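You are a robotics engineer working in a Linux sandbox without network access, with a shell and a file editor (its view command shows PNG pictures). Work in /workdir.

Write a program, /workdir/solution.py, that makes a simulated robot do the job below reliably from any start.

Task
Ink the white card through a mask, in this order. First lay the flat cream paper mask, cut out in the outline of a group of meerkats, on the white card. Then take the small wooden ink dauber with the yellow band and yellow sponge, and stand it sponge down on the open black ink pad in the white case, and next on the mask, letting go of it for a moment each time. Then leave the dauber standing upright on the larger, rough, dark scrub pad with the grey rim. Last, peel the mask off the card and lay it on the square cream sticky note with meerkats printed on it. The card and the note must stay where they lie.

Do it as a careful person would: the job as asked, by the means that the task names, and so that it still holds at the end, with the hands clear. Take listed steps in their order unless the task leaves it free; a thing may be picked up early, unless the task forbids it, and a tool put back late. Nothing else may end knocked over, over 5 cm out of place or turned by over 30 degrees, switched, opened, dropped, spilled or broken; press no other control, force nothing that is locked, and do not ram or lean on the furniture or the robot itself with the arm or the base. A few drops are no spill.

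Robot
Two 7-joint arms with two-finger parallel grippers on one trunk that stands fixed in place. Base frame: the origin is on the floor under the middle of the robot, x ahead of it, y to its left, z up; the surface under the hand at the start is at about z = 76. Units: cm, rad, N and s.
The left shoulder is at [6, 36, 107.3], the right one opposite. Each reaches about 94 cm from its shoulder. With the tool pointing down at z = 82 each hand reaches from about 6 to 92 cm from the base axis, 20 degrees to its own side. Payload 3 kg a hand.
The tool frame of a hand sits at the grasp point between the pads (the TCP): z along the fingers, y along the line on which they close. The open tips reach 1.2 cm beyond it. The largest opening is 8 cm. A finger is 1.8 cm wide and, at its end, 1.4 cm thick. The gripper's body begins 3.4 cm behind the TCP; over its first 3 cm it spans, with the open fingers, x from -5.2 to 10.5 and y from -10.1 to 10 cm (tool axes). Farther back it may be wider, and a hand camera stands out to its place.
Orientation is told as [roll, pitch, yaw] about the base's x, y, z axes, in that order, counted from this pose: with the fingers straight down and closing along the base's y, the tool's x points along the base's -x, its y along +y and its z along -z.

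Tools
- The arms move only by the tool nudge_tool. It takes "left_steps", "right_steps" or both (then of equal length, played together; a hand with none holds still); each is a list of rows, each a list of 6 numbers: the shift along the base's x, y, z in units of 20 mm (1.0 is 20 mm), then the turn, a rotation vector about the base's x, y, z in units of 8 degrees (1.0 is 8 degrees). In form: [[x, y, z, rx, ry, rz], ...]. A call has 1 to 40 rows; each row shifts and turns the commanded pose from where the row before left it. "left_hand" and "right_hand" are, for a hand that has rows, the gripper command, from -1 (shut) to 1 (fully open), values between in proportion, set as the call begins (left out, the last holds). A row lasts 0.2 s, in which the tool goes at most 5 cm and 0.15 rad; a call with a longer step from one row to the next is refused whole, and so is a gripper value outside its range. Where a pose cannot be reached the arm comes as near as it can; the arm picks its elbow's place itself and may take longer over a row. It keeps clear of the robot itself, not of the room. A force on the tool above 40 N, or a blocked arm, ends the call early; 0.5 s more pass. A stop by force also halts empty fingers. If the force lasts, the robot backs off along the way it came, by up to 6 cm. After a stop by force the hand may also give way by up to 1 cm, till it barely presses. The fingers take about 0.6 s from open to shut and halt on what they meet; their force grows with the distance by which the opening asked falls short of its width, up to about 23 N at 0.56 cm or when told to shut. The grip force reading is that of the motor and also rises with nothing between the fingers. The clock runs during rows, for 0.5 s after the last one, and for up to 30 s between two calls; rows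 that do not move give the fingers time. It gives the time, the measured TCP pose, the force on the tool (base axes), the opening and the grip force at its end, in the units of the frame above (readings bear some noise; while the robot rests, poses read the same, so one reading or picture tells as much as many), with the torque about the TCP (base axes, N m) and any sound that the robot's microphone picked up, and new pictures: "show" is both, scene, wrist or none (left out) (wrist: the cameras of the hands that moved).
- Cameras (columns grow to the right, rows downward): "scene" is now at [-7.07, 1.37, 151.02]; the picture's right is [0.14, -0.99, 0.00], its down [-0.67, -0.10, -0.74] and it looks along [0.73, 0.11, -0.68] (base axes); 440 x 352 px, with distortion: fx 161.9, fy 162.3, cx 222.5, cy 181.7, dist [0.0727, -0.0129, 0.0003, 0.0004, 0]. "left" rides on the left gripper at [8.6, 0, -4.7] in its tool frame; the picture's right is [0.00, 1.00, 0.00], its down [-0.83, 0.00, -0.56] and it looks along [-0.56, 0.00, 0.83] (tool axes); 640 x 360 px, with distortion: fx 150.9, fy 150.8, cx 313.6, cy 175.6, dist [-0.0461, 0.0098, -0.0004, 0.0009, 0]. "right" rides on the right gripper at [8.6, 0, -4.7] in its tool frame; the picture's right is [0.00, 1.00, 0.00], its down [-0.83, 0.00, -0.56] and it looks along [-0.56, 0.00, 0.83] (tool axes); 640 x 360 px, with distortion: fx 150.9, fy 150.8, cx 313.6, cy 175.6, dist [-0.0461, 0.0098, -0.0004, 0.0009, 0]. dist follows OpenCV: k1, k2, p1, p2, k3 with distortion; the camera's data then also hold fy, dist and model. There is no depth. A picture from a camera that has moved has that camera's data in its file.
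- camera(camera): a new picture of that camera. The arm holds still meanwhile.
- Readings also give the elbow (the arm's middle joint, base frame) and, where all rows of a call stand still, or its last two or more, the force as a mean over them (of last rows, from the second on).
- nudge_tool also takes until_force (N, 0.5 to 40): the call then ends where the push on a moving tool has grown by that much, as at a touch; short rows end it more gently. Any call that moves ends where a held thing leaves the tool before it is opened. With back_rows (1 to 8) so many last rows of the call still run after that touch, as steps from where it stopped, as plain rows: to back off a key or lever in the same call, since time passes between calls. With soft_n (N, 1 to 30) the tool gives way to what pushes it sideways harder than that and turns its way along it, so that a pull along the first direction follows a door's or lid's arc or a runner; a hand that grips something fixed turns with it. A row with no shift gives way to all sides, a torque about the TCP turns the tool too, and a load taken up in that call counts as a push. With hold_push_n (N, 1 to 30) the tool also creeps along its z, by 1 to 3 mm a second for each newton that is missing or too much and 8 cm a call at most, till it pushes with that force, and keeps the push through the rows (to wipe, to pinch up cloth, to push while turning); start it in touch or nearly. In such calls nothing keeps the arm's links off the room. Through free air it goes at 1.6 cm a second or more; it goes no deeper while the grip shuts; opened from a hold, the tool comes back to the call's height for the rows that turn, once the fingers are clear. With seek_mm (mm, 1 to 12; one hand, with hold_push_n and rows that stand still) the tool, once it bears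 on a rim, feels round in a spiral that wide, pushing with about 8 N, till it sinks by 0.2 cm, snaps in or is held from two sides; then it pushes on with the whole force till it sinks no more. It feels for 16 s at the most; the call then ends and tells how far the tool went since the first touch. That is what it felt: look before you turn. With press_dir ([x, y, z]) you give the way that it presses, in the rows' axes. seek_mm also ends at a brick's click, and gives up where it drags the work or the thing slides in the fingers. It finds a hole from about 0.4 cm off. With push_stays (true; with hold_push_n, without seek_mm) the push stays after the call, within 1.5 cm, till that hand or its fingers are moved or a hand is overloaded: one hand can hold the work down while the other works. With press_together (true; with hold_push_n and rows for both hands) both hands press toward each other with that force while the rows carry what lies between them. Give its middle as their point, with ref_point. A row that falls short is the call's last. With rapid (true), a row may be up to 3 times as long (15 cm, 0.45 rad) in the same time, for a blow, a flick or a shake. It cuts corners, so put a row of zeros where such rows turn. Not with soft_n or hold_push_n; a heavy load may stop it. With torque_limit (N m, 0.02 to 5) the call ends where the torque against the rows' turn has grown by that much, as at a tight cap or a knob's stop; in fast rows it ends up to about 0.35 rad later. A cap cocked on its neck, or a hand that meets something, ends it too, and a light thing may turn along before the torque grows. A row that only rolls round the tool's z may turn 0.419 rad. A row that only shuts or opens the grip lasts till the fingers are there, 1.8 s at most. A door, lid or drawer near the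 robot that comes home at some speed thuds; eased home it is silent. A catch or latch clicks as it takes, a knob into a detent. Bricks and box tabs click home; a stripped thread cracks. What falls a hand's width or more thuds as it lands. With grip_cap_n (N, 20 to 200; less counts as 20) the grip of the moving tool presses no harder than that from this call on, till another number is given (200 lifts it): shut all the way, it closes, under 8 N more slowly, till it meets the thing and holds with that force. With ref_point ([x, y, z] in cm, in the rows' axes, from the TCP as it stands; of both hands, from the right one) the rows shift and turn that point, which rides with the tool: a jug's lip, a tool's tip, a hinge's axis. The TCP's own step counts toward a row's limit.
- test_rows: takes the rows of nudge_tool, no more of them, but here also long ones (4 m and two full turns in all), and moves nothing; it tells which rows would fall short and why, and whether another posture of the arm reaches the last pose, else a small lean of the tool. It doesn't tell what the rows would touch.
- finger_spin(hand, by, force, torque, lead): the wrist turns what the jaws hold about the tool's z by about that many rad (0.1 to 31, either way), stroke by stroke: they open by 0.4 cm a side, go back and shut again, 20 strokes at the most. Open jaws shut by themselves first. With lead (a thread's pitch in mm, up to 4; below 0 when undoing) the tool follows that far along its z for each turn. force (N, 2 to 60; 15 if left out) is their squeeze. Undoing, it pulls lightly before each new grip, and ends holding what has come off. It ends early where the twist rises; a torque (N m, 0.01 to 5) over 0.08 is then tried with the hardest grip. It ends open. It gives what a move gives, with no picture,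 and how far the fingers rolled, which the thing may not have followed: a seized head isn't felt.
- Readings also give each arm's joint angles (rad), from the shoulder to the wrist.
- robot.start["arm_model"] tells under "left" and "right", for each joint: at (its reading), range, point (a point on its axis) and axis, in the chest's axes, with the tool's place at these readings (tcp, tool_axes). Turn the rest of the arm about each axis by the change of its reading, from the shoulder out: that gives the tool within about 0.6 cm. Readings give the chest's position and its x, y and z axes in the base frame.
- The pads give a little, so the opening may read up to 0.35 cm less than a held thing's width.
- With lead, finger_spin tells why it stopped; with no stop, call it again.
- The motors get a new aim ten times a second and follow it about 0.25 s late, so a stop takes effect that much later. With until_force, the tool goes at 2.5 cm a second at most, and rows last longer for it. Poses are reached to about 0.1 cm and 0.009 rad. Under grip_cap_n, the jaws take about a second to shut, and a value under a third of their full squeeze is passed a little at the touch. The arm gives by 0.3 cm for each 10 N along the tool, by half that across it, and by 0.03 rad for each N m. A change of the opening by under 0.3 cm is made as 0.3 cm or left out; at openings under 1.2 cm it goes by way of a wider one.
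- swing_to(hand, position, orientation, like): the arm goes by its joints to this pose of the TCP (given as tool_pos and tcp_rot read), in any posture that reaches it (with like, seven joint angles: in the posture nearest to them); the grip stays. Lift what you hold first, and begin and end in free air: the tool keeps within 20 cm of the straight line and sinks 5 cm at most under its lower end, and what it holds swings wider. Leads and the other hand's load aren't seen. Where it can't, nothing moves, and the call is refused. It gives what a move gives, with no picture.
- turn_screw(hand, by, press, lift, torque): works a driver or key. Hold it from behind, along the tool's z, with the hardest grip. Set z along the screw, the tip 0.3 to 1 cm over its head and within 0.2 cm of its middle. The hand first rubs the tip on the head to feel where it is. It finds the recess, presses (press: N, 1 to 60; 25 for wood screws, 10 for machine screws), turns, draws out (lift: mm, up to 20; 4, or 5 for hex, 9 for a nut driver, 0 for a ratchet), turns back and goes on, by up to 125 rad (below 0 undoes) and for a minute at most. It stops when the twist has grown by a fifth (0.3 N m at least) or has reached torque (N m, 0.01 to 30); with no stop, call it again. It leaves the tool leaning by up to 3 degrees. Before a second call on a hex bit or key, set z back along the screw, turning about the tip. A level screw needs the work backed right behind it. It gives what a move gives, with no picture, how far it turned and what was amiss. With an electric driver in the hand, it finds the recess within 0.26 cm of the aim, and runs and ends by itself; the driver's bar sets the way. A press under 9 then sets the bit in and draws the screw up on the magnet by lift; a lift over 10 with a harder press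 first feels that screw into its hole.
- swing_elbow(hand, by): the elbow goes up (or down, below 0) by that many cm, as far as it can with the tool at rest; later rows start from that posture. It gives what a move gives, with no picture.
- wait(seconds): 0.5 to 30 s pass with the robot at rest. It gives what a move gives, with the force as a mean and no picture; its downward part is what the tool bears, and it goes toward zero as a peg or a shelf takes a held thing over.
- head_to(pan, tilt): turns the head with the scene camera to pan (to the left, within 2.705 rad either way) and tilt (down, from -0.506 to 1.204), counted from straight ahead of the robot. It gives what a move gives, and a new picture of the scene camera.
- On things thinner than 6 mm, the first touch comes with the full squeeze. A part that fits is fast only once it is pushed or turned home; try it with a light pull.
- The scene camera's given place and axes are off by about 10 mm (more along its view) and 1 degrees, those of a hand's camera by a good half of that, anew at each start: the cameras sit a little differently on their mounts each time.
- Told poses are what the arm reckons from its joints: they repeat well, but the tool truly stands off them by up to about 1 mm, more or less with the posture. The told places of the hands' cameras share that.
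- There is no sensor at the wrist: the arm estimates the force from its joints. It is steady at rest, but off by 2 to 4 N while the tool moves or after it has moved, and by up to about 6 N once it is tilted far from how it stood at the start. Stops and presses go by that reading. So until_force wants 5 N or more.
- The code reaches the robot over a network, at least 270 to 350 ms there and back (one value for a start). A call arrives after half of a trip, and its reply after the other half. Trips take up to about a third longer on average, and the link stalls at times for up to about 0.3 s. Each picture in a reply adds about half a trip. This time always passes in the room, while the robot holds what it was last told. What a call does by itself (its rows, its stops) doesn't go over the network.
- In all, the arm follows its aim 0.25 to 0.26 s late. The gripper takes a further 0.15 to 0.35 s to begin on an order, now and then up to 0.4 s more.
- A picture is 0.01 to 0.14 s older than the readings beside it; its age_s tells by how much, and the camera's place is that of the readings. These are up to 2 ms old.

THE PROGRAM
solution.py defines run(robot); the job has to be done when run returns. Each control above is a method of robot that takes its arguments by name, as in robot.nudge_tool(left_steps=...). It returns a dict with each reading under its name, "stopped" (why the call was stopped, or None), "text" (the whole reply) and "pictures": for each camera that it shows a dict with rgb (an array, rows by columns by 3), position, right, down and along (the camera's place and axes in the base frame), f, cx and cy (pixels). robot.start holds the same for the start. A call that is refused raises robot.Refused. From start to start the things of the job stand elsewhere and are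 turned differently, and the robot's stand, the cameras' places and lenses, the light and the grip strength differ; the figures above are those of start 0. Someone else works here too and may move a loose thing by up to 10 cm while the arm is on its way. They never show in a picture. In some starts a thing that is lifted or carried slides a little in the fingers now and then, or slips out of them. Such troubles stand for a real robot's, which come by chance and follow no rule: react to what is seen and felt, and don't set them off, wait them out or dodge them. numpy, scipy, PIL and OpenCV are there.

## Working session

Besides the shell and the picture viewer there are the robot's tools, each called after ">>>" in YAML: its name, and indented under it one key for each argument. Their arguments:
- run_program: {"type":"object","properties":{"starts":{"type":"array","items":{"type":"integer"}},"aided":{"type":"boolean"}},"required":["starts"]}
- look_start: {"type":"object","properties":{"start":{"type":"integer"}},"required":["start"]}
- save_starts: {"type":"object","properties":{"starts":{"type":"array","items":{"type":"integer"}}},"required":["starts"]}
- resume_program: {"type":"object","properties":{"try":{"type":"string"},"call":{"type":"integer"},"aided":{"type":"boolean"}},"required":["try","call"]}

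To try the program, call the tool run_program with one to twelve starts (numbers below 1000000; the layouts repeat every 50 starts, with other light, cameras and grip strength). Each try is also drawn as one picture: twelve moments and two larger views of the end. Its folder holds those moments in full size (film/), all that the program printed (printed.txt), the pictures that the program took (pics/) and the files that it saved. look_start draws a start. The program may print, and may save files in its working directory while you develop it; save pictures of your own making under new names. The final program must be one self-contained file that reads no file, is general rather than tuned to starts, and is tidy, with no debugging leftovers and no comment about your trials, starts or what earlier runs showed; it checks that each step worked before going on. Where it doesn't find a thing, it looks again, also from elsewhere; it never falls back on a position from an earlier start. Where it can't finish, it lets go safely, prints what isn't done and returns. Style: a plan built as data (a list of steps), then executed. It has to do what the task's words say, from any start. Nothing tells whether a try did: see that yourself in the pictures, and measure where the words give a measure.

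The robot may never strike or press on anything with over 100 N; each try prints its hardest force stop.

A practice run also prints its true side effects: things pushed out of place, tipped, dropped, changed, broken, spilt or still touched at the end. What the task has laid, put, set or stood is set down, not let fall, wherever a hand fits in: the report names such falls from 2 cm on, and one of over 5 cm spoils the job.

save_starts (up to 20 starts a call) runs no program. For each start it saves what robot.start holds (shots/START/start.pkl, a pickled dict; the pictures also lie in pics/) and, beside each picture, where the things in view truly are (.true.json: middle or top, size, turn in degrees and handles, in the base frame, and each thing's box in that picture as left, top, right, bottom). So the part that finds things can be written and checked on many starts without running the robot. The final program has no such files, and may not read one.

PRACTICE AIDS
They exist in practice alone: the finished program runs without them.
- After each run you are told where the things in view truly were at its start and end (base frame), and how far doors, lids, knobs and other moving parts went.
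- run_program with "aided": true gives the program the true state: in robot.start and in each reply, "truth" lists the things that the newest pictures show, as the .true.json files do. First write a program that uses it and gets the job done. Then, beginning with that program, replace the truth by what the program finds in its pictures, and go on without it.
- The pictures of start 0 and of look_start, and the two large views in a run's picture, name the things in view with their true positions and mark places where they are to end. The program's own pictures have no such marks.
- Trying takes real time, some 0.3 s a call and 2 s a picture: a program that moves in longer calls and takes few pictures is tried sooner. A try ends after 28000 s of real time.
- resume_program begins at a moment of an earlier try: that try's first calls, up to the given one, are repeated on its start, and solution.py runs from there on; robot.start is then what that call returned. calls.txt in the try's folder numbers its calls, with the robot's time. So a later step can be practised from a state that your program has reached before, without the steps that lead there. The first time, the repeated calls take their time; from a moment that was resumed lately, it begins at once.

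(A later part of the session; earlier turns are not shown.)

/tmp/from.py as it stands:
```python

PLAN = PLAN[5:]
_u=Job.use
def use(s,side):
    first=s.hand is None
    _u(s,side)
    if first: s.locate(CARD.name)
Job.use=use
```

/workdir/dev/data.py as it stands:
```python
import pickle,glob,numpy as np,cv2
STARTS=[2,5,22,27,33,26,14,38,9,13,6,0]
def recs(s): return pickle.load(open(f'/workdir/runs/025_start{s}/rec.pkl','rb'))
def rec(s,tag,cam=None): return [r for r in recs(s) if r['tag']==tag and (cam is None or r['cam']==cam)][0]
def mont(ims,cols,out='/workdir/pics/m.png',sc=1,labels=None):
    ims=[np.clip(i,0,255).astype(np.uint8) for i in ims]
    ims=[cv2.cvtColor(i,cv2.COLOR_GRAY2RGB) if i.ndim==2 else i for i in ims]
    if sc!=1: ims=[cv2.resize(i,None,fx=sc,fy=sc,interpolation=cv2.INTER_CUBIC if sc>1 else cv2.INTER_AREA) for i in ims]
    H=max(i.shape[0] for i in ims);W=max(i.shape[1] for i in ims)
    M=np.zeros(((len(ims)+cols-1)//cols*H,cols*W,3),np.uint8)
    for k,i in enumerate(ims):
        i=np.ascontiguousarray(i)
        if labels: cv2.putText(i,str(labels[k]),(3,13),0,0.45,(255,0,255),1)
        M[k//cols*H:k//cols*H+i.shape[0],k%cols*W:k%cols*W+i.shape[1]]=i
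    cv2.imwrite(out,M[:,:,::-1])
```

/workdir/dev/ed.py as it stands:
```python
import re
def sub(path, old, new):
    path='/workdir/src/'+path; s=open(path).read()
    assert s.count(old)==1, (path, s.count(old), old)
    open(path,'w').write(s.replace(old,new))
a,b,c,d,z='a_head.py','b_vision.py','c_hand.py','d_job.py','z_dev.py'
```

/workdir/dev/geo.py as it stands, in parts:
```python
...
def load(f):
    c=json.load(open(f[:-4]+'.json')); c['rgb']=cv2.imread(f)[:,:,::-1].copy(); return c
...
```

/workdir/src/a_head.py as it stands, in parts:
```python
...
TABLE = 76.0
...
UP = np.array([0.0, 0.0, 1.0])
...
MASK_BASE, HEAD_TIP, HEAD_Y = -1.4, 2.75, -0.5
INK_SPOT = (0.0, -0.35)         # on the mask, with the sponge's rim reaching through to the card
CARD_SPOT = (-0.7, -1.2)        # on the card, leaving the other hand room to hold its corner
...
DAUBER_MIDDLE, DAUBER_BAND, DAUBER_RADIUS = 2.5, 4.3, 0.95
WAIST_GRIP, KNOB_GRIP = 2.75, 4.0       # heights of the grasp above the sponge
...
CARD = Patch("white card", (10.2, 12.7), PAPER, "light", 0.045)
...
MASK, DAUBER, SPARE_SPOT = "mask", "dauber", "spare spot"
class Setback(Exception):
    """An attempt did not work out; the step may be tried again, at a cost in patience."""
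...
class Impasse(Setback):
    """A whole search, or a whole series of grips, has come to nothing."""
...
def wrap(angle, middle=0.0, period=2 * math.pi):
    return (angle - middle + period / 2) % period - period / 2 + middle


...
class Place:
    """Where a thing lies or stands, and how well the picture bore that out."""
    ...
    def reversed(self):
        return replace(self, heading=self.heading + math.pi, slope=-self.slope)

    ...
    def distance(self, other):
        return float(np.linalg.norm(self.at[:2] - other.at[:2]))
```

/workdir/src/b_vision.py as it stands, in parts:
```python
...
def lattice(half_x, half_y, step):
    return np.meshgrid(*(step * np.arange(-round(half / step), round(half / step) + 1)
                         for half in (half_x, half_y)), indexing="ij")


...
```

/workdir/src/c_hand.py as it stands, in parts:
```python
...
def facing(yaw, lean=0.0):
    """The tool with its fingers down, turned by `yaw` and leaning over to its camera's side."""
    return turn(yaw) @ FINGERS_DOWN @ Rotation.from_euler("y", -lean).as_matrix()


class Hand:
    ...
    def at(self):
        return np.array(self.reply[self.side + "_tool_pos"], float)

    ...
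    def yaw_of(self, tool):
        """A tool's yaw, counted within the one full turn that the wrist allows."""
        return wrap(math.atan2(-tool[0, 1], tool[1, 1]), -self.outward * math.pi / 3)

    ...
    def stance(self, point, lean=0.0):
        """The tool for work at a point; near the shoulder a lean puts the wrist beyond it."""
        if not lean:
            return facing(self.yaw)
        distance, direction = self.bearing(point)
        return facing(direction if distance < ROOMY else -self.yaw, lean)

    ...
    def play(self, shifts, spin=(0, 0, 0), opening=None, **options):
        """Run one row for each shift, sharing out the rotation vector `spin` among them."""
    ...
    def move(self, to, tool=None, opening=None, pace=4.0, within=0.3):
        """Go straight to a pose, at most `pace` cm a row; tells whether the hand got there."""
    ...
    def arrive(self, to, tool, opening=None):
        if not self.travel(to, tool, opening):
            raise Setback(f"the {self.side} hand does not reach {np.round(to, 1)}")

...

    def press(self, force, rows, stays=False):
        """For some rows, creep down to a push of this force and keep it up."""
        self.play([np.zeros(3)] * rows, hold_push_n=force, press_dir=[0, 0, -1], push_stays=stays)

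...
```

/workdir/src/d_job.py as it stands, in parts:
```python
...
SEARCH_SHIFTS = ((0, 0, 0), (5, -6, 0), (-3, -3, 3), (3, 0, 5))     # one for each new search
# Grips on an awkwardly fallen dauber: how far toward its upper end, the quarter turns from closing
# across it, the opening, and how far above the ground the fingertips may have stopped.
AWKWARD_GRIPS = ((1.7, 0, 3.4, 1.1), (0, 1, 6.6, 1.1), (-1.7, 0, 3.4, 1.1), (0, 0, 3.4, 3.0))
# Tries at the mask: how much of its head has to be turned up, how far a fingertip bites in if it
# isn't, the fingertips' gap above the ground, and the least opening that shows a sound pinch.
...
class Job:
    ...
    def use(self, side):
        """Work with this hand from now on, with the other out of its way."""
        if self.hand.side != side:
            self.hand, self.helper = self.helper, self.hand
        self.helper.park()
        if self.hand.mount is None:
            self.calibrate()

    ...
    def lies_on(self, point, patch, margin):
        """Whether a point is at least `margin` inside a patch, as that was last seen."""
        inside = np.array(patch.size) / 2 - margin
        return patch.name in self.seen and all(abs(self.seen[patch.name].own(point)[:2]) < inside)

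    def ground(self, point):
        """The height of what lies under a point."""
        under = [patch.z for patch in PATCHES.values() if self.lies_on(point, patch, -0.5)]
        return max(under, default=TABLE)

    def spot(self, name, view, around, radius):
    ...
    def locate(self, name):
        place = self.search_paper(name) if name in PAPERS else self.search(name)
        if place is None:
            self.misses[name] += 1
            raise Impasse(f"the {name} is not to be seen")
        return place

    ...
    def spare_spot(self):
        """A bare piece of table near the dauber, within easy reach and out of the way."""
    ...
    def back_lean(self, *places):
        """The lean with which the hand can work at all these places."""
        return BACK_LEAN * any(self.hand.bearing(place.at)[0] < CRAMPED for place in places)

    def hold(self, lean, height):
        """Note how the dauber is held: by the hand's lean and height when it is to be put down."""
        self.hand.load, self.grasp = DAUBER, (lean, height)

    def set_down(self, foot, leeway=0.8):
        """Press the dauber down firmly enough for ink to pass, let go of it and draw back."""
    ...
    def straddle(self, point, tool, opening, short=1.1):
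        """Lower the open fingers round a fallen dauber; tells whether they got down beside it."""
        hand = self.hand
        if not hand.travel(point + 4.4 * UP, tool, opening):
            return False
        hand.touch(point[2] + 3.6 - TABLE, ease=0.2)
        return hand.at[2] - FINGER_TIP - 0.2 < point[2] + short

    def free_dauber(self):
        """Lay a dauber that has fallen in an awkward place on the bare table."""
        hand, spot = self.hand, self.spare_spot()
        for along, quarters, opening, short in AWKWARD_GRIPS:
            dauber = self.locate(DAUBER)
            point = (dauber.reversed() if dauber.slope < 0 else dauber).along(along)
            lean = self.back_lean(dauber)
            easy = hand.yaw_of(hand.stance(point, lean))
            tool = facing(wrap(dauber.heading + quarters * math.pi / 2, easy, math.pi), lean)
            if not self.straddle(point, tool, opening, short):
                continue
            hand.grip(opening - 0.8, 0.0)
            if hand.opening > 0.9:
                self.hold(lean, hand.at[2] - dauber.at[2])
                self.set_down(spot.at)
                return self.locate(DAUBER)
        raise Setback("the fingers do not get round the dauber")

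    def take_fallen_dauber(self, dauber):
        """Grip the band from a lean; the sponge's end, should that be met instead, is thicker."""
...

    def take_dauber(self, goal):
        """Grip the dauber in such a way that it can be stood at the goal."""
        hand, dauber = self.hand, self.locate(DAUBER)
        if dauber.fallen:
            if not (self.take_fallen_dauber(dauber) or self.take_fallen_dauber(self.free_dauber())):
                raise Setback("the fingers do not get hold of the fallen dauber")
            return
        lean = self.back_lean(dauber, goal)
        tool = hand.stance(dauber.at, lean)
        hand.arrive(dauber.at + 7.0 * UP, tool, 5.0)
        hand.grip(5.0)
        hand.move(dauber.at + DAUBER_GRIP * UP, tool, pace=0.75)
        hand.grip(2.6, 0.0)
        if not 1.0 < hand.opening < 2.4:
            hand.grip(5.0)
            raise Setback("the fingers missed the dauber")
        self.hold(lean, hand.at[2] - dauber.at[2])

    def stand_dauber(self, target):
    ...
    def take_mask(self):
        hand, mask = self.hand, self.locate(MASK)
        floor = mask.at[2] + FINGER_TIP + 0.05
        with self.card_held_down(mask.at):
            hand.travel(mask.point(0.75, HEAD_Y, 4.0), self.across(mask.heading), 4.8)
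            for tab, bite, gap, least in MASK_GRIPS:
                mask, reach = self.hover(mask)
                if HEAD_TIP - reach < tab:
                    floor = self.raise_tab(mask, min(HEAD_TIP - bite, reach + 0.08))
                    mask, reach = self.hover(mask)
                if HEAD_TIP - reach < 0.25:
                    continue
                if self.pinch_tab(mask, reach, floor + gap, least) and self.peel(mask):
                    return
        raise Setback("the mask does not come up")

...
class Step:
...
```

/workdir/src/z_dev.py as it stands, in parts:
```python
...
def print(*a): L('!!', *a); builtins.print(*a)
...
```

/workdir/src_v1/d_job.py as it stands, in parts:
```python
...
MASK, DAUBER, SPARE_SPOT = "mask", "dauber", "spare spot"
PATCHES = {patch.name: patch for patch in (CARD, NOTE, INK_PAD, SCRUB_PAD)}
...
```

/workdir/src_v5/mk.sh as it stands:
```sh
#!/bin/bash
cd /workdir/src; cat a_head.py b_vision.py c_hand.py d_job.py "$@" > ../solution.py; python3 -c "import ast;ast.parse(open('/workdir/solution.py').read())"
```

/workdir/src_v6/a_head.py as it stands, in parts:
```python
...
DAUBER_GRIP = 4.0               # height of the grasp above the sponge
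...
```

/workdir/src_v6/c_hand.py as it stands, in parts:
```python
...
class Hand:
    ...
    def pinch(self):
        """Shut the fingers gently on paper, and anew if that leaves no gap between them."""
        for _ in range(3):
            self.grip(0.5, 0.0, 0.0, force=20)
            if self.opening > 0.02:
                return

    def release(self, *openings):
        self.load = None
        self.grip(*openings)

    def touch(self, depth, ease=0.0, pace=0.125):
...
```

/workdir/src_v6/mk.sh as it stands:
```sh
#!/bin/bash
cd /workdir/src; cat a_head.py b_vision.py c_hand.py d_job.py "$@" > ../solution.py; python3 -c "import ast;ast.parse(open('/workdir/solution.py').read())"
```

```bash
cd /workdir; cp -r src src_v7; grep -nE '^(#|!!|==)' runs/081_start108/log.txt | sed -n '45,110p' | cut -c1-170; ls runs/081_start108 runs/081_start108/pics | head -30; cat dev/rr.py dev/from.sh
```

```text
218:== 170 stand the dauber on the mask
222:#173 spot dauber [69.91,-16.55,78.60] 0.0 s0.92 T[69.9,-16.2,81.1] tilt 0
225:#175 spot ink pad [69.74,-16.24,78.60] 7.0 s0.67 T[69.3,-16.1,77.7]
229:#178 spot white card [55.96,5.41,76.33] -0.0 s0.65 T[56.0,5.5,76.3][5
234:#182 spot mask [55.14,3.85,76.33] 1.6 s0.95 T[55.1,4.0,76.4][5
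238:#185 spot mask [55.14,3.85,76.33] 1.6 s0.95 T[55.1,4.0,76.4][5
242:#188 spot dauber [69.90,-16.56,78.60] 0.0 s0.92 T[69.9,-16.2,81.1] tilt 0
248:#193 gripped w1.78
253:#197 spot mask [55.14,3.83,76.33] 1.6 s0.95 T[55.1,4.0,76.4][5
275:#218 spot dauber [55.77,3.66,76.33] 0.0 s0.88 T[55.8,3.8,78.9] tilt 4
277:== 218 leave the dauber on the scrub pad
287:#227 calib [8.54,-0.32,-4.15,0.00] wood 0.13
290:#229 spot scrub pad none T[39.8,38.3,76.7] 
293:#231 spot scrub pad [39.51,38.40,77.40] 17.0 s0.75 T[39.8,38.3,76.7] 
297:#234 spot scrub pad [39.89,38.52,77.40] 17.0 s0.78 T[39.8,38.3,76.7] 
301:#237 spot dauber [55.84,3.79,76.33] 0.0 s0.90 T[55.8,3.8,78.9] tilt 4
307:#242 gripped w1.78
312:#246 spot scrub pad [39.89,38.52,77.40] 17.0 s0.78 T[39.8,38.3,76.7] 
315:!! leave the dauber on the scrub pad: the dauber slipped out of the fingers
320:#252 spot scrub pad [39.89,38.52,77.40] 17.0 s0.74 T[39.8,38.3,76.7] 
324:#255 spot dauber [40.33,32.04,76.63] 300.0 s0.91 FALLEN T[39.7,32.4,77.8] tilt 117
327:#257 spot dauber [39.78,32.16,76.63] 283.0 s0.96 FALLEN T[39.7,32.4,77.8] tilt 117
338:#267 spot dauber [39.77,32.17,76.63] 283.0 s0.96 FALLEN T[39.7,32.4,77.8] tilt 117
344:#272 straddle True 1.64
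359:#286 spot dauber [44.02,20.36,76.00] 271.0 s0.96 FALLEN T[43.9,20.4,77.0] tilt 92
365:#291 straddle True 1.64
368:#293 gripped w1.68
374:!! leave the dauber on the scrub pad: the dauber slipped out of the fingers
381:#304 spot scrub pad [39.89,38.52,77.40] 17.0 s0.79 T[39.8,38.3,76.7] 
385:#307 spot dauber [39.70,28.11,76.00] 169.0 s0.95 FALLEN T[39.7,28.0,77.0] tilt 92
388:#309 spot dauber [39.78,28.09,76.00] 174.0 s0.94 FALLEN T[39.7,28.0,77.0] tilt 92
394:#314 straddle True 1.65
397:#316 gripped w1.68
399:!! leave the dauber on the scrub pad: the dauber slipped out of the fingers
407:#324 spot scrub pad [39.89,38.52,77.40] 17.0 s0.77 T[39.8,38.3,76.7] 
412:#328 spot dauber [39.02,30.16,76.00] 171.0 s0.96 FALLEN T[39.0,30.1,77.0] tilt 92
419:#334 straddle False 3.09
431:#345 spot dauber [39.07,30.10,76.00] 174.0 s0.94 FALLEN T[39.0,30.1,77.0] tilt 92
438:#351 straddle False 2.84
444:#356 spot dauber [39.05,30.07,76.00] 174.0 s0.93 FALLEN T[39.0,30.1,77.0] tilt 92
451:#362 straddle False 2.68
457:#367 spot dauber [39.05,30.13,76.00] 174.0 s0.94 FALLEN T[39.0,30.1,77.0] tilt 92
463:#372 straddle False 2.58
468:#376 spot dauber [39.03,30.11,76.00] 174.0 s0.93 FALLEN T[39.0,30.1,77.0] tilt 92
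475:#382 straddle True 2.83
478:!! leave the dauber on the scrub pad: the fingers do not get round the dauber
484:#389 spot scrub pad [39.89,38.52,77.40] 17.0 s0.77 T[39.8,38.3,76.7] 
489:#393 spot dauber [39.10,30.29,76.00] 174.0 s0.93 FALLEN T[39.0,30.3,77.0] tilt 92
496:#399 straddle False 3.07
510:#412 spot dauber [39.08,30.33,76.00] 174.0 s0.95 FALLEN T[39.0,30.3,77.0] tilt 92
517:#418 straddle False 2.82
523:#423 spot dauber [39.09,30.31,76.00] 174.0 s0.95 FALLEN T[39.0,30.3,77.0] tilt 92
530:#429 straddle False 2.58
536:#434 spot dauber [39.08,30.32,76.00] 174.0 s0.95 FALLEN T[39.0,30.3,77.0] tilt 92
542:#439 straddle False 2.60
549:#445 spot dauber [39.05,30.32,76.00] 174.0 s0.95 FALLEN T[39.0,30.3,77.0] tilt 92
556:#451 straddle True 2.84
559:!! leave the dauber on the scrub pad: the fingers do not get round the dauber
565:#458 spot scrub pad [39.89,38.52,77.40] 17.0 s0.77 T[39.8,38.3,76.7] 
570:#462 spot dauber [39.10,30.31,76.00] 174.0 s0.95 FALLEN T[39.0,30.3,77.0] tilt 92
577:#468 straddle False 3.10
589:#479 spot dauber [39.08,30.32,76.00] 174.0 s0.95 FALLEN T[39.0,30.3,77.0] tilt 92
596:#485 straddle False 2.84
602:#490 spot dauber [39.06,30.31,76.00] 174.0 s0.94 FALLEN T[39.0,30.3,77.0] tilt 92
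609:#496 straddle False 2.59
615:#501 spot dauber [39.08,30.31,76.00] 174.0 s0.95 FALLEN T[39.0,30.3,77.0] tilt 92
runs/081_start108:
calls.txt
film
film.png
log.txt
pics
printed.txt
rec.pkl
solution.py

runs/081_start108/pics:
000_left.json
000_left.png
000_right.json
000_right.png
000_scene.json
000_scene.png
005_right.json
005_right.png
007_right.json
007_right.png
010_right.json
010_right.png
012_right.json
012_right.png
015_right.json
015_right.png
019_right.json
019_right.png
023_right.json
import sys; sys.path.insert(0,'/workdir/dev')
from data import *
import glob
def RR(run): return pickle.load(open(glob.glob(f'/workdir/runs/{run}*/rec.pkl')[0],'rb'))
if __name__=='__main__':
    run=sys.argv[1]; ns=[int(x) for x in sys.argv[2].split(',')]; sc=float(sys.argv[3]) if len(sys.argv)>3 else 1
    crop=[int(x) for x in sys.argv[4].split(',')] if len(sys.argv)>4 else [0,0,640,360]
    R={r['n']:r for r in RR(run)}
    mont([R[n]['pic']['rgb'][crop[1]:crop[3],crop[0]:crop[2]] for n in ns],min(len(ns),max(1,int(1300/((crop[2]-crop[0])*sc)))),sc=sc,labels=ns)
#!/bin/bash
# from.sh k : build a dev program that begins at plan step k
cd /workdir/src; printf "\nPLAN = PLAN[$1:]\n$2\n" > /tmp/from.py; ./mk.sh z_dev.py /tmp/from.py
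```

```bash
cd /workdir; python3 dev/rr.py 081_start108 328,345 1.6 130,0,530,300; sed -n '412,478p' runs/081_start108/log.txt | cut -c1-150 | grep -E 'STOP|#'; grep -n 'scrub' runs/081_start108/printed.txt | head -3; python3 -c "
import pickle
R=pickle.load(open('runs/081_start108/rec.pkl','rb'))
print([r['truth']['scrub pad'] for r in R if r['n']==324])"
```

```text
#328 spot dauber [39.02,30.16,76.00] 171.0 s0.96 FALLEN T[39.0,30.1,77.0] tilt 92
  .333 t648 l31 [37.04,30.46,78.91] [-0.002,-0.344,-0.155] F[-0,-1,2] w3.60 g0 q[1.0,0.3,-0.6,2.7,2.6,0.1,-2.4] e[18,26,136] STOP stopped in row 15 (l
#334 straddle False 3.09
#345 spot dauber [39.07,30.10,76.00] 174.0 s0.94 FALLEN T[39.0,30.1,77.0] tilt 92
  .350 t677 l31 [37.49,30.33,78.68] [0.002,0.005,-0.106] F[1,-0,2] w3.29 g0 q[0.3,0.2,-0.1,2.9,0.2,0.1,-0.0] e[18,33,137] STOP stopped in row 17 (left
#351 straddle False 2.84
#356 spot dauber [39.05,30.07,76.00] 174.0 s0.93 FALLEN T[39.0,30.1,77.0] tilt 92
  .361 t698 l31 [39.01,30.03,78.44] [0.000,0.002,-1.677] F[2,0,1] w6.61 g0 q[0.4,0.2,-0.1,2.9,0.3,0.1,-1.7] e[19,32,137] STOP stopped in row 19 (left 
#362 straddle False 2.68
#367 spot dauber [39.05,30.13,76.00] 174.0 s0.94 FALLEN T[39.0,30.1,77.0] tilt 92
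  .371 t716 l31 [40.78,29.95,78.43] [0.005,-0.003,-0.110] F[-0,0,2] w3.39 g0 q[0.3,0.2,-0.1,2.8,0.2,0.1,-0.1] e[20,32,137] STOP stopped in row 18 (lef
#372 straddle False 2.58
#376 spot dauber [39.03,30.11,76.00] 174.0 s0.93 FALLEN T[39.0,30.1,77.0] tilt 92
  .381 t736 l31 [39.03,30.13,78.70] [0.002,0.000,-0.108] F[1,-0,4] w3.39 g0 q[0.3,0.2,-0.1,2.9,0.2,0.1,-0.1] e[19,32,137] STOP stopped in row 17 (left
#382 straddle True 2.83
3:leave the dauber on the scrub pad: the dauber slipped out of the fingers
4:leave the dauber on the scrub pad: the dauber slipped out of the fingers
5:leave the dauber on the scrub pad: the dauber slipped out of the fingers
[{'name': 'stamp scrub pad', 'centre': [39.8, 38.3, 76.7], 'size': [15.0, 10.5, 1.4], 'yaw': 17.0, 'tilt': 0, 'foot_top_z': [76.0, 77.4]}]
```

View /workdir/pics/m.png

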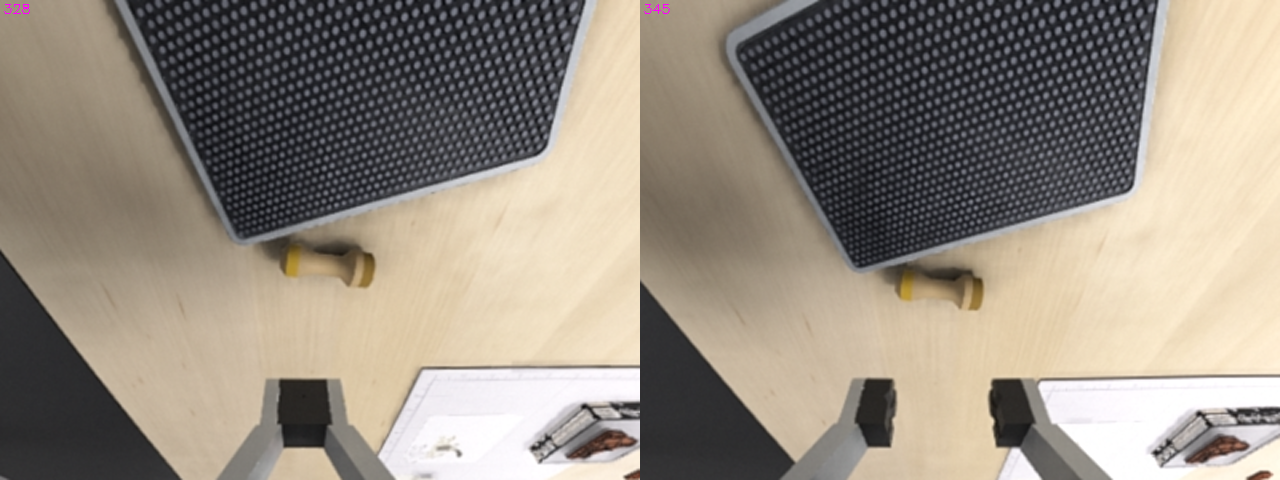

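```bash
cd /workdir; cat > /tmp/e.py <<'EOF'
exec(open('/workdir/dev/ed.py').read())
sub(a, "INK_SPOT = (0.0, -0.35)         # on", "INK_SPOT = (-0.3, -0.35)        # on")
sub(d, '''# Grips on an awkwardly fallen dauber: how far toward its upper end, the quarter turns from closing
# across it, the opening, and how far above the ground the fingertips may have stopped.
AWKWARD_GRIPS = ((1.7, 0, 3.4, 1.1), (0, 1, 6.6, 1.1), (-1.7, 0, 3.4, 1.1), (0, 0, 3.4, 3.0))
''', '''# Grips on an awkwardly fallen dauber: how far toward its upper end and to its side, the turn in
# degrees from closing across it, and the opening.
AWKWARD_GRIPS = ((1.7, 0, 0, 3.4), (0, 0, 90, 6.6), (-1.7, 0, 0, 3.4),
                 *((0, aside, skew, 6.6) for skew in (90, 70, 110) for aside in (0.6, -0.6)),
                 *((along, aside, 0, 3.4) for along in (1.7, -1.7) for aside in (0.4, -0.4)))
''')
sub(d, '''        under = [patch.z for patch in PATCHES.values() if self.lies_on(point, patch, -0.5)]
        return max(under, default=TABLE)
''', '''        return max((patch.z for patch in PATCHES.values()
                    if self.lies_on(point, patch, np.negative(patch.rim))), default=TABLE)
''')
sub(d, '''    def free_dauber(self):
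        """Lay a dauber that has fallen in an awkward place on the bare table."""
        hand, spot = self.hand, self.spare_spot()
        for along, quarters, opening, short in AWKWARD_GRIPS:
            dauber = self.locate(DAUBER)
            point = (dauber.reversed() if dauber.slope < 0 else dauber).along(along)
            lean = self.back_lean(dauber)
            easy = hand.yaw_of(hand.stance(point, lean))
            tool = facing(wrap(dauber.heading + quarters * math.pi / 2, easy, math.pi), lean)
            if not self.straddle(point, tool, opening, short):
                continue
            hand.grip(opening - 0.8, 0.0)
            if hand.opening > 0.9:
                self.hold(lean, hand.at[2] - dauber.at[2])
                self.set_down(spot.at)
                return self.locate(DAUBER)
        raise Setback("the fingers do not get round the dauber")
''', '''    def aim_at(self, dauber, along, aside, skew, opening):
        """The point, the tool and the opening for one of the grips on a fallen dauber."""
        hand, lean = self.hand, self.back_lean(dauber)
        rising = dauber.reversed() if dauber.slope < 0 else dauber
        point = rising.along(along) + rising.point(0, aside) - rising.at
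        easy = hand.yaw_of(hand.stance(point, lean))
        tool = facing(wrap(dauber.heading + math.radians(skew), easy, math.pi), lean)
        return point, tool, opening

    def obstruction(self, point, tool, opening):
        """How much of the open fingertips would come down on a pad that rises above the point."""
        x, y = (offsets.ravel() for offsets in lattice(1.2, 0.9, 0.3))
        frame = Place(point, self.hand.yaw_of(tool))
        tips = np.vstack([frame.point(x, y + side * (opening / 2 + 0.7)) for side in (-1, 1)])
        return sum(self.ground(tip) > point[2] + 0.7 for tip in tips)

    def free_dauber(self):
        """Lay a dauber that has fallen in an awkward place on the bare table."""
        hand, spot, untried = self.hand, self.spare_spot(), list(AWKWARD_GRIPS)
        for short in (1.1, 1.1, 1.1, 1.1, 3.0, 3.0):
            dauber = self.locate(DAUBER)
            if not dauber.fallen:
                break
            grip = min(untried, key=lambda grip: self.obstruction(*self.aim_at(dauber, *grip)))
            untried.remove(grip)
            point, tool, opening = self.aim_at(dauber, *grip)
            if not self.straddle(point, tool, opening, short):
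                continue
            hand.grip(opening - 0.8, 0.0)
            if hand.opening > 0.9:
                self.hold(self.back_lean(dauber), hand.at[2] - dauber.at[2])
                self.set_down(spot.at)
                return
        raise Impasse("the fingers do not get round the dauber")
''')
sub(d, '''        hand, dauber = self.hand, self.locate(DAUBER)
        if dauber.fallen:
            if not (self.take_fallen_dauber(dauber) or self.take_fallen_dauber(self.free_dauber())):
                raise Setback("the fingers do not get hold of the fallen dauber")
            return
        lean = self.back_lean(dauber, goal)
        tool = hand.stance(dauber.at, lean)
        hand.arrive(dauber.at + 7.0 * UP, tool, 5.0)
        hand.grip(5.0)
        hand.move(dauber.at + DAUBER_GRIP * UP, tool, pace=0.75)
        hand.grip(2.6, 0.0)
        if not 1.0 < hand.opening < 2.4:
            hand.grip(5.0)
            raise Setback("the fingers missed the dauber")
        self.hold(lean, hand.at[2] - dauber.at[2])
''', '''        for _ in range(2):
            dauber = self.locate(DAUBER)
            if not dauber.fallen:
                return self.take_standing_dauber(dauber, goal)
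            if self.take_fallen_dauber(dauber):
                return None
            self.free_dauber()
        raise Setback("the fingers do not get hold of the fallen dauber")
''')
sub(d, '''    def take_dauber(self, goal):
''', '''    def take_standing_dauber(self, dauber, goal):
        """Grip the waist, where it cannot slide along; a leaning hand has to take the knob."""
        hand, lean = self.hand, self.back_lean(dauber, goal)
        grasp = dauber.along(KNOB_GRIP if lean else WAIST_GRIP)
        hand.arrive(np.append(grasp[:2], dauber.at[2] + 7.0), hand.stance(dauber.at, lean), 5.0)
        hand.grip(5.0)
        hand.play([(grasp - hand.at) / 10] * 10, until_force=8)
        height = hand.at[2] - dauber.at[2]
        if height < DAUBER_BAND + 0.2:
            hand.grip(2.6, 0.0)
        if not 1.0 < hand.opening < 2.4:
            hand.grip(5.0)
            raise Setback("the fingers missed the dauber")
        self.hold(lean, height)

    def take_dauber(self, goal):
''')
sub(d, '''        dauber = self.locate(DAUBER)
        if target in PATCHES:
            self.locate(target)
            return not dauber.fallen and self.lies_on(dauber.at, PATCHES[target], 1.5)
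        return not dauber.fallen and dauber.distance(Place(foot)) < 1.3
''', '''        dauber = self.locate(DAUBER)
        if dauber.fallen or dauber.slope > 0.2:
            return False
        if target in PATCHES:
            self.locate(target)
            return self.lies_on(dauber.at, PATCHES[target], 1.5)
        return dauber.distance(Place(foot)) < 1.3
''')
sub(d, '''        raise Setback("the mask does not come up")''', '''        raise Impasse("the mask does not come up")''')
EOF
python3 /tmp/e.py; grep -n "def take_dauber" -A12 src/d_job.py
```

```text
256:    def take_dauber(self, goal):
257-        """Grip the dauber in such a way that it can be stood at the goal."""
258-        for _ in range(2):
259-            dauber = self.locate(DAUBER)
260-            if not dauber.fallen:
261-                return self.take_standing_dauber(dauber, goal)
262-            if self.take_fallen_dauber(dauber):
263-                return None
264-            self.free_dauber()
265-        raise Setback("the fingers do not get hold of the fallen dauber")
266-
267-    def stand_dauber(self, target):
268-        """Stand the dauber on a thing, let go of it and see that it stands there."""
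```

```bash
cd /workdir; cat > /tmp/e.py <<'EOF'
exec(open('/workdir/dev/ed.py').read())
sub(d, '''        for _ in range(2):
            dauber = self.locate(DAUBER)
            if not dauber.fallen:
                return self.take_standing_dauber(dauber, goal)
            if self.take_fallen_dauber(dauber):
                return None
            self.free_dauber()
''', '''        for _ in range(3):
            dauber = self.locate(DAUBER)
            if not dauber.fallen:
                self.take_standing_dauber(dauber, goal)
            elif not self.take_fallen_dauber(dauber):
                self.free_dauber()
            if self.hand.load:
                return
''')
sub(d, '''            if not dauber.fallen:
                break
            grip = min(''', '''            if not dauber.fallen:
                return
            grip = min(''')
sub(d, '''        hand.play([(grasp - hand.at) / 10] * 10, until_force=8)
''', '''        hand.feel_toward(grasp)
''')
sub(c, '''    def press(self, force''', '''    def feel_toward(self, point):
        """Go down to a point, or as far as the way is free."""
        self.play([(point - self.at) / 10] * 10, until_force=8)
        if self.reply["stopped"]:
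            self.play([0.1 * UP] * 2)

    def press(self, force''')
EOF
python3 /tmp/e.py; cd src; awk 'length>100' [a-d]*.py; grep -n DAUBER_GRIP *.py | cut -c1-60; sed -n '399,412p' ../runs/081_start108/log.txt | cut -c1-120; cat > /tmp/pre.py <<'EOF'

def _pre(job):
    job.use('right'); job.locate(MASK); job.locate(CARD.name)
PLAN = [Step('pre', 'right', _pre)] + PLAN[4:]
EOF
./mk.sh z_dev.py /tmp/pre.py
```

```text
y_probe.py:16:    L('G', DAUBER_GRIP, ' | '.join('%s t%d w%.
y_probe.py:19:    global DAUBER_GRIP
y_probe.py:20:    DAUBER_GRIP = g
!! leave the dauber on the scrub pad: the dauber slipped out of the fingers
  .318 t617 l3 [37.67,28.40,87.20] [0.001,-0.353,-0.105] F[0,1,-0] w0.00 g24 q[2.2,0.1,-1.8,2.7,2.9,-0.2,-2.6] e[13,32,1
  .319 t619 l2 [39.96,27.81,87.18] [0.000,-0.356,-0.103] F[-1,1,2] w0.00 g24 q[1.5,0.0,-1.0,2.7,2.0,-0.2,-1.6] e[13,32,1
  .320 t620 l3 [39.93,27.83,91.24] [0.002,-0.359,-0.105] F[1,0,-0] w0.00 g24 q[1.6,-0.2,-1.1,2.7,2.1,-0.4,-1.7] e[14,39,
  .321 t624 lSWING [39.96,27.86,91.20] [0.002,-0.363,-0.105] F[0,-0,2] w0.00 g25 q[-0.1,-0.4,0.7,3.0,0.9,0.1,-0.4] e[2,3
  .322 t628 l12 [41.00,35.57,85.02] [-0.002,0.005,-1.571] F[0,-1,2] w0.00 g24 q[-0.3,-0.1,0.3,2.9,0.1,0.3,-1.6] e[12,35,
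  .323 t629 l2 [39.94,35.41,84.94] [0.000,0.003,-1.569] F[2,-1,1] w0.00 g24 q[-0.2,-0.1,0.3,2.9,0.1,0.3,-1.6] e[11,35,14
  .324 t630 l1 [39.94,35.42,84.94] [0.000,0.003,-1.569] F[2,-0,1] w0.00 g24 q[-0.2,-0.1,0.3,2.9,0.1,0.3,-1.6] e[11,35,14
#324 spot scrub pad [39.89,38.52,77.40] 17.0 s0.77 T[39.8,38.3,76.7] 
  .325 t632 l2 [40.94,35.44,84.92] [0.002,-0.003,-1.569] F[-0,-0,-2] w0.00 g24 q[-0.2,-0.1,0.3,2.9,0.1,0.3,-1.6] e[12,35
  .326 t633 l2 [39.99,27.77,84.47] [0.002,0.005,-1.574] F[1,3,1] w0.00 g24 q[-0.1,-0.1,0.4,2.9,0.1,0.3,-1.4] e[12,34,139
  .327 t634 l2 [37.70,28.43,84.46] [-0.004,-0.002,-1.566] F[2,0,0] w0.00 g24 q[-0.1,-0.1,0.4,3.0,0.2,0.3,-1.4] e[10,33,1
  .328 t635 l1 [37.68,28.43,84.48] [-0.002,-0.002,-1.567] F[2,-0,-0] w0.00 g24 q[-0.1,-0.1,0.4,3.0,0.2,0.3,-1.4] e[10,33
#328 spot dauber [39.02,30.16,76.00] 171.0 s0.96 FALLEN T[39.0,30.1,77.0] tilt 92
```

>>> resume_program:
  try: "081_start108"
  call: 324
  aided: true

```text
start 108: the program ran to its end; ended at 1085 s after 329 calls; force stops 0; side effects: yellow dauber tipped; yellow dauber is still touched; picture: runs/084_start108/film.png
truly, at the start (base frame, cm): flat meerkat mask middle [41.4, 0.0, 76.0], its own corners [[40.0, 3.4, 76.0], [40.0, -3.4, 76.0], [43.9, -1.2, 76.0], [44.1, -0.1, 76.0]], 100% lying open; white stamped card middle [55.9, 5.5, 76.3], its own corners [[50.8, 11.9, 76.3], [50.8, -0.8, 76.3], [61.0, -0.8, 76.3], [61.0, 11.9, 76.3]], 100% lying open; yellow ink dauber middle [31.1, -10.2, 78.5], turned -77.0 degrees; black ink pad middle [69.3, -16.2, 77.7], turned -84.0 degrees; stamp scrub pad middle [39.8, 38.3, 76.7], turned 17.0 degrees; stamped sticky note middle [53.8, -9.3, 76.5], its own corners [[50.0, -5.5, 76.3], [50.0, -13.1,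 76.3], [57.6, -13.1, 76.8], [57.5, -5.5, 76.8]], 100% lying open; ink pad lid middle [69.3, -16.2, 76.7], turned -84.0 degrees; lid of the red ink pad middle [64.7, -45.0, 77.7], turned to -0.0 degrees (shut 0.0, open 170.0); red ink pad middle [65.0, -45.0, 76.7], turned -90.0 degrees; meerkat stamp middle [69.1, 9.4, 78.3], turned -87.0 degrees; cream card middle [51.5, -46.0, 76.0], its own corners [[47.5, -41.0, 76.0], [48.1, -51.4, 76.0], [55.5, -51.1, 76.0], [54.9, -40.6, 76.0]], 100% lying open; blue cap middle [71.0, 43.0, 77.6], turned -90.0 degrees; blue ink cube middle [71.0, 43.0, 76.8], turned -90.0 degrees; large acrylic block middle [69.8, 8.9, 77.1], turned -86.0 degrees; grid paper pad middle [61.7, -2.1, 76.1], turned -90.0 degrees; wooden sun stamp middle [82.5, -42.0, 77.2], turned -86.0 degrees
truly, at the end (base frame, cm): flat meerkat mask middle [55.2, 4.0, 76.4], its own corners [[53.7, 7.4, 76.4], [53.9, 0.6, 76.4], [57.1, 2.8, 77.0], [57.1, 3.9, 77.1]], 100% lying open; white stamped card middle [56.0, 5.5, 76.3], its own corners [[50.9, 11.9, 76.3], [51.0, -0.8, 76.3], [61.2, -0.8, 76.3], [61.1, 11.9, 76.3]], 100% lying open; yellow ink dauber middle [39.7, 23.6, 85.3], turned -34.0 degrees; black ink pad middle [69.3, -16.1, 77.7], turned -84.0 degrees; stamp scrub pad middle [39.8, 38.3, 76.7], turned 17.0 degrees; stamped sticky note middle [53.8, -9.3, 76.5], its own corners [[50.0, -5.5, 76.3], [50.1, -13.1, 76.3], [57.6, -13.1, 76.8], [57.5, -5.5, 76.8]], 100% lying open; cream card middle [51.5, -46.0, 76.0], its own corners [[47.5, -41.0, 76.0], [48.1, -51.4, 76.0], [55.5, -51.1, 76.0], [54.9, -40.6, 76.0]], 100% lying open; lid of the red ink pad middle [64.7, -45.0, 77.7], turned to -0.0 degrees (shut 0.0, open 170.0); red ink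 pad middle [65.0, -45.0, 76.7], turned -90.0 degrees; blue card middle [51.0, -60.0, 76.0], its own corners [[47.7, -54.5, 76.0], [46.9, -65.0, 76.0], [54.3, -65.5, 76.0], [55.0, -55.0, 76.0]], 100% lying open; meerkat stamp middle [69.2, 9.4, 78.3], turned -87.0 degrees; large acrylic block middle [69.9, 8.9, 77.1], turned -86.0 degrees; grid paper pad middle [61.7, -2.1, 76.1], turned -90.0 degrees; lid of the blue ink pad middle [64.7, -60.0, 77.7], turned to -0.0 degrees (shut 0.0, open 170.0); blue cap middle [71.0, 43.0, 77.6], turned -90.0 degrees; blue ink pad middle [65.0, -60.0, 76.7], turned -90.0 degrees
truly, parts that move: lid of the red ink pad turns from 0 (shut) to 170 (open) degrees: -0 at the start, -0 to -0 on the way, -0 at the end; lid of the blue ink pad turns from 0 (shut) to 170 (open) degrees: -0 at the start, -0 to -0 on the way, -0 at the end
leave the dauber on the scrub pad: the dauber slipped out of the fingers
leave the dauber on the scrub pad: the left hand does not reach [39.8 38.4 83.6]
leave the dauber on the scrub pad: the left hand does not reach [39.8 22.7 82.2]
leave the dauber on the scrub pad: the left hand does not reach [39.8 22.7 82.2]
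leave the dauber on the scrub pad: the left hand does not reach [39.8 22.7 82.2]
leave the dauber on the scrub pad: the left hand does not reach [39.8 22.7 82.2]
leave the dauber on the scrub pad: the left hand does not reach [39.8 22.7 82.2]
leave the dauber on the scrub pad: the left hand does not reach [39.8 22.7 82.2]
leave the dauber on the scrub pad: the left hand does not reach [39.8 22.7 82.2]
leave the dauber on the scrub pad: the left hand does not reach [39.8 22.7 82.2]
leave the dauber on the scrub pad: the left hand does not reach [39.8 22.7 82.2]
leave the dauber on the scrub pad: the left hand does not reach [39.8 22.7 82.2]
leave the dauber on the scrub pad: the left hand does not reach [39.8 22.7 82.2]
leave the dauber on the scrub pad: the left hand does not reach [39.8 22.7 82.2]
leave the dauber on the scrub pad: the left hand does not reach [39.8 22.7 82.2]
leave the dauber on the scrub pad: the left hand does not reach [39.8 22.7 82.2]
leave the dauber on the scrub pad: the left hand does not reach [39.8 22.7 82.2]
leave the dauber on the scrub pad: the left hand does not reach [39.8 22.7 82.2]
leave the dauber on the scrub pad: the left hand does not reach [39.8 22.7 82.2]
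leave the dauber on the scrub pad: the left hand does not reach [39.8 22.7 82.2]
Not done: leave the dauber on the scrub pad; lay the mask on the sticky note; see that the dauber still stands
```

```bash
cd /workdir; grep -E '^(#|!!|==)' runs/084_start108/log.txt | sed -n '8,50p' | cut -c1-130; n=$(grep -n 'does not reach' runs/084_start108/log.txt | head -1 | cut -d: -f1); sed -n "$((n-26)),$((n+14))p" runs/084_start108/log.txt | cut -c1-150
```

```text
#24 spot white card [56.03,5.33,76.33] -2.0 s0.60 T[56.0,5.5,76.3][5
== 24 leave the dauber on the scrub pad
#33 calib [8.55,-0.31,-4.17,0.00] wood 0.13
#37 spot scrub pad none T[39.8,38.3,76.7] 
#39 spot scrub pad [39.52,38.53,77.40] 17.0 s0.75 T[39.8,38.3,76.7] 
#42 spot scrub pad [39.96,38.45,77.40] 16.0 s0.75 T[39.8,38.3,76.7] 
#45 spot dauber none T[39.0,30.1,77.0] tilt 92
#47 spot dauber [39.17,30.21,76.00] -6.0 s0.96 FALLEN T[39.0,30.1,77.0] tilt 92
#50 spot dauber [39.03,30.10,76.00] 174.0 s0.94 FALLEN T[39.0,30.1,77.0] tilt 92
#56 straddle False 5.35
#69 spot dauber [39.03,30.11,76.00] 174.0 s0.94 FALLEN T[39.0,30.1,77.0] tilt 92
#75 straddle True 1.44
#89 spot dauber [44.04,22.25,76.00] 177.0 s0.95 FALLEN T[44.0,22.2,77.0] tilt 92
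#93 straddle True 1.64
#95 gripped w1.68
!! leave the dauber on the scrub pad: the dauber slipped out of the fingers
#101 spot scrub pad [39.96,38.45,77.40] 17.0 s0.79 T[39.8,38.3,76.7] 
#105 spot dauber [39.82,22.71,76.00] 180.0 s0.94 FALLEN T[39.8,22.6,77.0] tilt 92
#107 spot dauber [39.84,22.68,76.00] 177.0 s0.95 FALLEN T[39.8,22.6,77.0] tilt 92
#111 straddle True 1.66
#113 gripped w1.68
#117 spot scrub pad [39.77,38.39,77.40] 18.0 s0.79 T[39.8,38.3,76.7] 
!! leave the dauber on the scrub pad: the left hand does not reach [39.8 38.4 83.6]
!! leave the dauber on the scrub pad: the left hand does not reach [39.8 22.7 82.2]
!! leave the dauber on the scrub pad: the left hand does not reach [39.8 22.7 82.2]
!! leave the dauber on the scrub pad: the left hand does not reach [39.8 22.7 82.2]
!! leave the dauber on the scrub pad: the left hand does not reach [39.8 22.7 82.2]
!! leave the dauber on the scrub pad: the left hand does not reach [39.8 22.7 82.2]
!! leave the dauber on the scrub pad: the left hand does not reach [39.8 22.7 82.2]
!! leave the dauber on the scrub pad: the left hand does not reach [39.8 22.7 82.2]
!! leave the dauber on the scrub pad: the left hand does not reach [39.8 22.7 82.2]
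!! leave the dauber on the scrub pad: the left hand does not reach [39.8 22.7 82.2]
!! leave the dauber on the scrub pad: the left hand does not reach [39.8 22.7 82.2]
!! leave the dauber on the scrub pad: the left hand does not reach [39.8 22.7 82.2]
!! leave the dauber on the scrub pad: the left hand does not reach [39.8 22.7 82.2]
!! leave the dauber on the scrub pad: the left hand does not reach [39.8 22.7 82.2]
!! leave the dauber on the scrub pad: the left hand does not reach [39.8 22.7 82.2]
!! leave the dauber on the scrub pad: the left hand does not reach [39.8 22.7 82.2]
!! leave the dauber on the scrub pad: the left hand does not reach [39.8 22.7 82.2]
!! leave the dauber on the scrub pad: the left hand does not reach [39.8 22.7 82.2]
!! leave the dauber on the scrub pad: the left hand does not reach [39.8 22.7 82.2]
!! Not done: leave the dauber on the scrub pad; lay the mask on the sticky note; see that the dauber still stands
  .104 t841 l4 [43.03,22.87,84.49] [-0.004,0.000,-1.569] F[0,1,0] w0.00 g23 q[0.7,0.0,-0.4,2.7,0.1,0.4,-1.3] e[15,32,138]  
  .105 t842 l1 [43.03,22.82,84.54] [-0.002,-0.004,-1.569] F[1,1,0] w0.00 g23 q[0.7,0.0,-0.4,2.7,0.1,0.4,-1.3] e[15,32,138]  
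#105 spot dauber [39.82,22.71,76.00] 180.0 s0.94 FALLEN T[39.8,22.6,77.0] tilt 92
  .106 t844 l2 [39.79,22.75,84.51] [0.000,0.007,-1.569] F[2,-1,0] w0.00 g24 q[0.7,-0.0,-0.3,2.8,-0.0,0.3,-1.2] e[13,34,139]  
  .107 t845 l1 [39.81,22.76,84.54] [0.000,0.005,-1.570] F[2,-0,0] w0.00 g23 q[0.7,-0.0,-0.3,2.8,-0.0,0.3,-1.2] e[13,34,139]  
#107 spot dauber [39.84,22.68,76.00] 177.0 s0.95 FALLEN T[39.8,22.6,77.0] tilt 92
  .108 t850 l12 [38.33,22.49,84.20] [-0.002,-0.354,-0.052] F[1,-0,3] w3.60 g0 q[0.3,0.0,-0.1,2.8,-1.9,0.0,2.1] e[15,34,138]  
  .109 t852 l3 [37.88,22.79,80.31] [0.010,-0.347,-0.060] F[1,0,2] w3.60 g0 q[-0.8,0.3,1.0,2.8,-2.1,0.3,2.1] e[21,42,136]  
  .110 t858 l31 [37.88,22.79,77.48] [0.009,-0.347,-0.060] F[-1,-0,2] w3.60 g0 q[-1.1,0.7,1.1,2.8,-2.1,0.7,1.9] e[24,53,129] STOP stopped in row 26 (le
  .111 t859 l2 [37.79,22.77,77.66] [0.009,-0.347,-0.060] F[0,-0,2] w3.60 g0 q[-1.1,0.7,1.1,2.8,-2.1,0.7,1.9] e[23,53,129]  
#111 straddle True 1.66
  .112 t861 l4 [37.79,22.77,77.65] [0.009,-0.347,-0.060] F[0,-0,2] w2.59 g0 q[-1.1,0.7,1.1,2.8,-2.1,0.7,1.9] e[23,53,129]  
  .113 t863 l4 [37.79,22.77,77.66] [0.009,-0.347,-0.060] F[0,-0,2] w1.68 g31 q[-1.1,0.7,1.1,2.8,-2.1,0.7,1.9] e[23,53,129]  
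#113 gripped w1.68
  .114 t865 l5 [37.85,22.78,84.22] [0.007,-0.346,-0.058] F[0,-0,-1] w1.68 g31 q[-1.3,0.1,1.4,2.8,-1.8,0.2,1.9] e[15,38,138]  
  .115 t866 l2 [37.87,22.80,87.19] [0.005,-0.346,-0.056] F[-1,0,0] w1.68 g31 q[-1.2,-0.4,1.4,2.8,-1.8,-0.3,2.0] e[10,23,137]  
  .116 t870 l12 [40.95,35.40,85.00] [0.000,0.002,-1.569] F[-0,-2,1] w1.68 g31 q[-2.5,-0.4,2.3,2.3,-2.6,-0.6,1.0] e[23,30,134]  
  .117 t871 l1 [40.97,35.40,84.99] [0.000,0.002,-1.566] F[0,-2,2] w1.68 g31 q[-2.5,-0.4,2.3,2.3,-2.6,-0.6,1.0] e[23,30,134]  
#117 spot scrub pad [39.77,38.39,77.40] 18.0 s0.79 T[39.8,38.3,76.7] 
  .118 t873 l2 [40.88,35.40,87.02] [0.007,-0.002,-1.571] F[0,-0,-0] w1.68 g31 q[-2.6,-0.3,2.6,2.3,-2.9,-0.6,1.3] e[22,32,136]  
  .119 t874 l16 [40.87,35.39,87.00] [0.005,-0.002,-1.571] F[0,-0,-0] w1.68 g31 q[-2.6,-0.3,2.6,2.3,-2.9,-0.6,1.3] e[22,32,136]  
  .120 t875 l11 [40.83,35.45,86.87] [0.004,0.007,-1.562] F[0,-1,1] w1.68 g31 q[-2.6,-0.3,2.6,2.3,-2.9,-0.6,1.3] e[22,32,135]  
  .121 t876 l11 [40.74,35.42,86.76] [0.002,0.015,-1.543] F[0,-0,1] w1.68 g30 q[-2.6,-0.3,2.6,2.3,-2.9,-0.6,1.3] e[22,32,135]  
  .122 t877 l15 [40.74,35.51,86.64] [0.000,0.024,-1.536] F[1,0,1] w1.68 g31 q[-2.6,-0.3,2.5,2.3,-2.9,-0.6,1.3] e[22,32,135]  
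  .123 t878 l11 [40.63,35.47,86.56] [-0.004,0.033,-1.527] F[1,-0,2] w1.68 g31 q[-2.6,-0.3,2.5,2.3,-2.9,-0.6,1.4] e[22,31,135]  
  .124 t880 l11 [40.53,35.49,86.39] [-0.002,0.033,-1.518] F[2,-0,2] w1.68 g31 q[-2.6,-0.3,2.5,2.3,-2.9,-0.6,1.4] e[22,31,135]  
!! leave the dauber on the scrub pad: the left hand does not reach [39.8 38.4 83.6]
  .125 t881 l2 [40.52,35.49,87.37] [0.012,0.035,-1.519] F[0,1,-1] w1.68 g31 q[-2.5,-0.3,2.5,2.3,-2.9,-0.6,1.4] e[21,31,136]  
  .126 t883 l12 [40.47,32.65,86.14] [0.004,0.010,-0.808] F[-0,0,2] w1.68 g31 q[-2.5,-0.3,2.5,2.3,-2.8,-0.6,2.1] e[22,30,135]  
  .127 t884 l5 [40.29,32.15,85.87] [0.007,-0.002,-0.693] F[0,1,1] w1.68 g31 q[-2.4,-0.3,2.4,2.4,-2.7,-0.6,2.1] e[22,29,135]  
  .128 t885 l4 [40.31,31.93,85.68] [0.007,-0.002,-0.627] F[1,1,1] w1.68 g31 q[-2.3,-0.4,2.3,2.4,-2.6,-0.6,2.1] e[22,28,135]  
  .129 t886 l19 [40.17,31.93,85.57] [0.000,-0.009,-0.618] F[1,0,0] w1.68 g30 q[-2.3,-0.4,2.3,2.4,-2.6,-0.6,2.1] e[22,28,135]  
  .130 t888 l13 [40.13,31.89,85.41] [-0.005,-0.004,-0.609] F[0,-1,1] w1.68 g31 q[-2.3,-0.4,2.3,2.4,-2.6,-0.6,2.1] e[22,28,135]  
  .131 t888 l13 [40.00,31.83,85.30] [-0.009,-0.007,-0.593] F[2,0,1] w1.68 g32 q[-2.3,-0.4,2.3,2.4,-2.6,-0.6,2.1] e[22,28,135]  
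  .132 t890 l19 [39.99,31.86,85.19] [-0.021,-0.007,-0.586] F[1,-0,1] w1.68 g30 q[-2.4,-0.4,2.3,2.4,-2.6,-0.6,2.1] e[22,28,134]  
  .133 t891 l13 [39.96,31.83,85.04] [-0.023,-0.007,-0.571] F[1,0,1] w1.68 g30 q[-2.4,-0.4,2.3,2.4,-2.6,-0.6,2.1] e[22,28,134]  
  .134 t892 l13 [39.84,31.83,84.91] [-0.033,-0.007,-0.562] F[1,0,-0] w1.68 g31 q[-2.4,-0.4,2.3,2.4,-2.5,-0.6,2.1] e[23,28,134]  
!! leave the dauber on the scrub pad: the left hand does not reach [39.8 22.7 82.2]
  .135 t893 l2 [39.83,31.79,85.24] [-0.028,-0.014,-0.562] F[0,1,-0] w1.68 g31 q[-2.4,-0.4,2.3,2.4,-2.6,-0.6,2.1] e[22,28,135]  
  .136 t894 l2 [39.64,31.89,85.75] [-0.026,-0.026,-0.562] F[1,-0,-1] w1.68 g31 q[-2.4,-0.4,2.3,2.4,-2.6,-0.6,2.1] e[22,29,135]  
  .137 t895 l2 [39.63,31.90,85.89] [-0.026,-0.026,-0.562] F[1,0,-1] w1.68 g31 q[-2.3,-0.3,2.3,2.4,-2.6,-0.6,2.1] e[22,29,135]  
```

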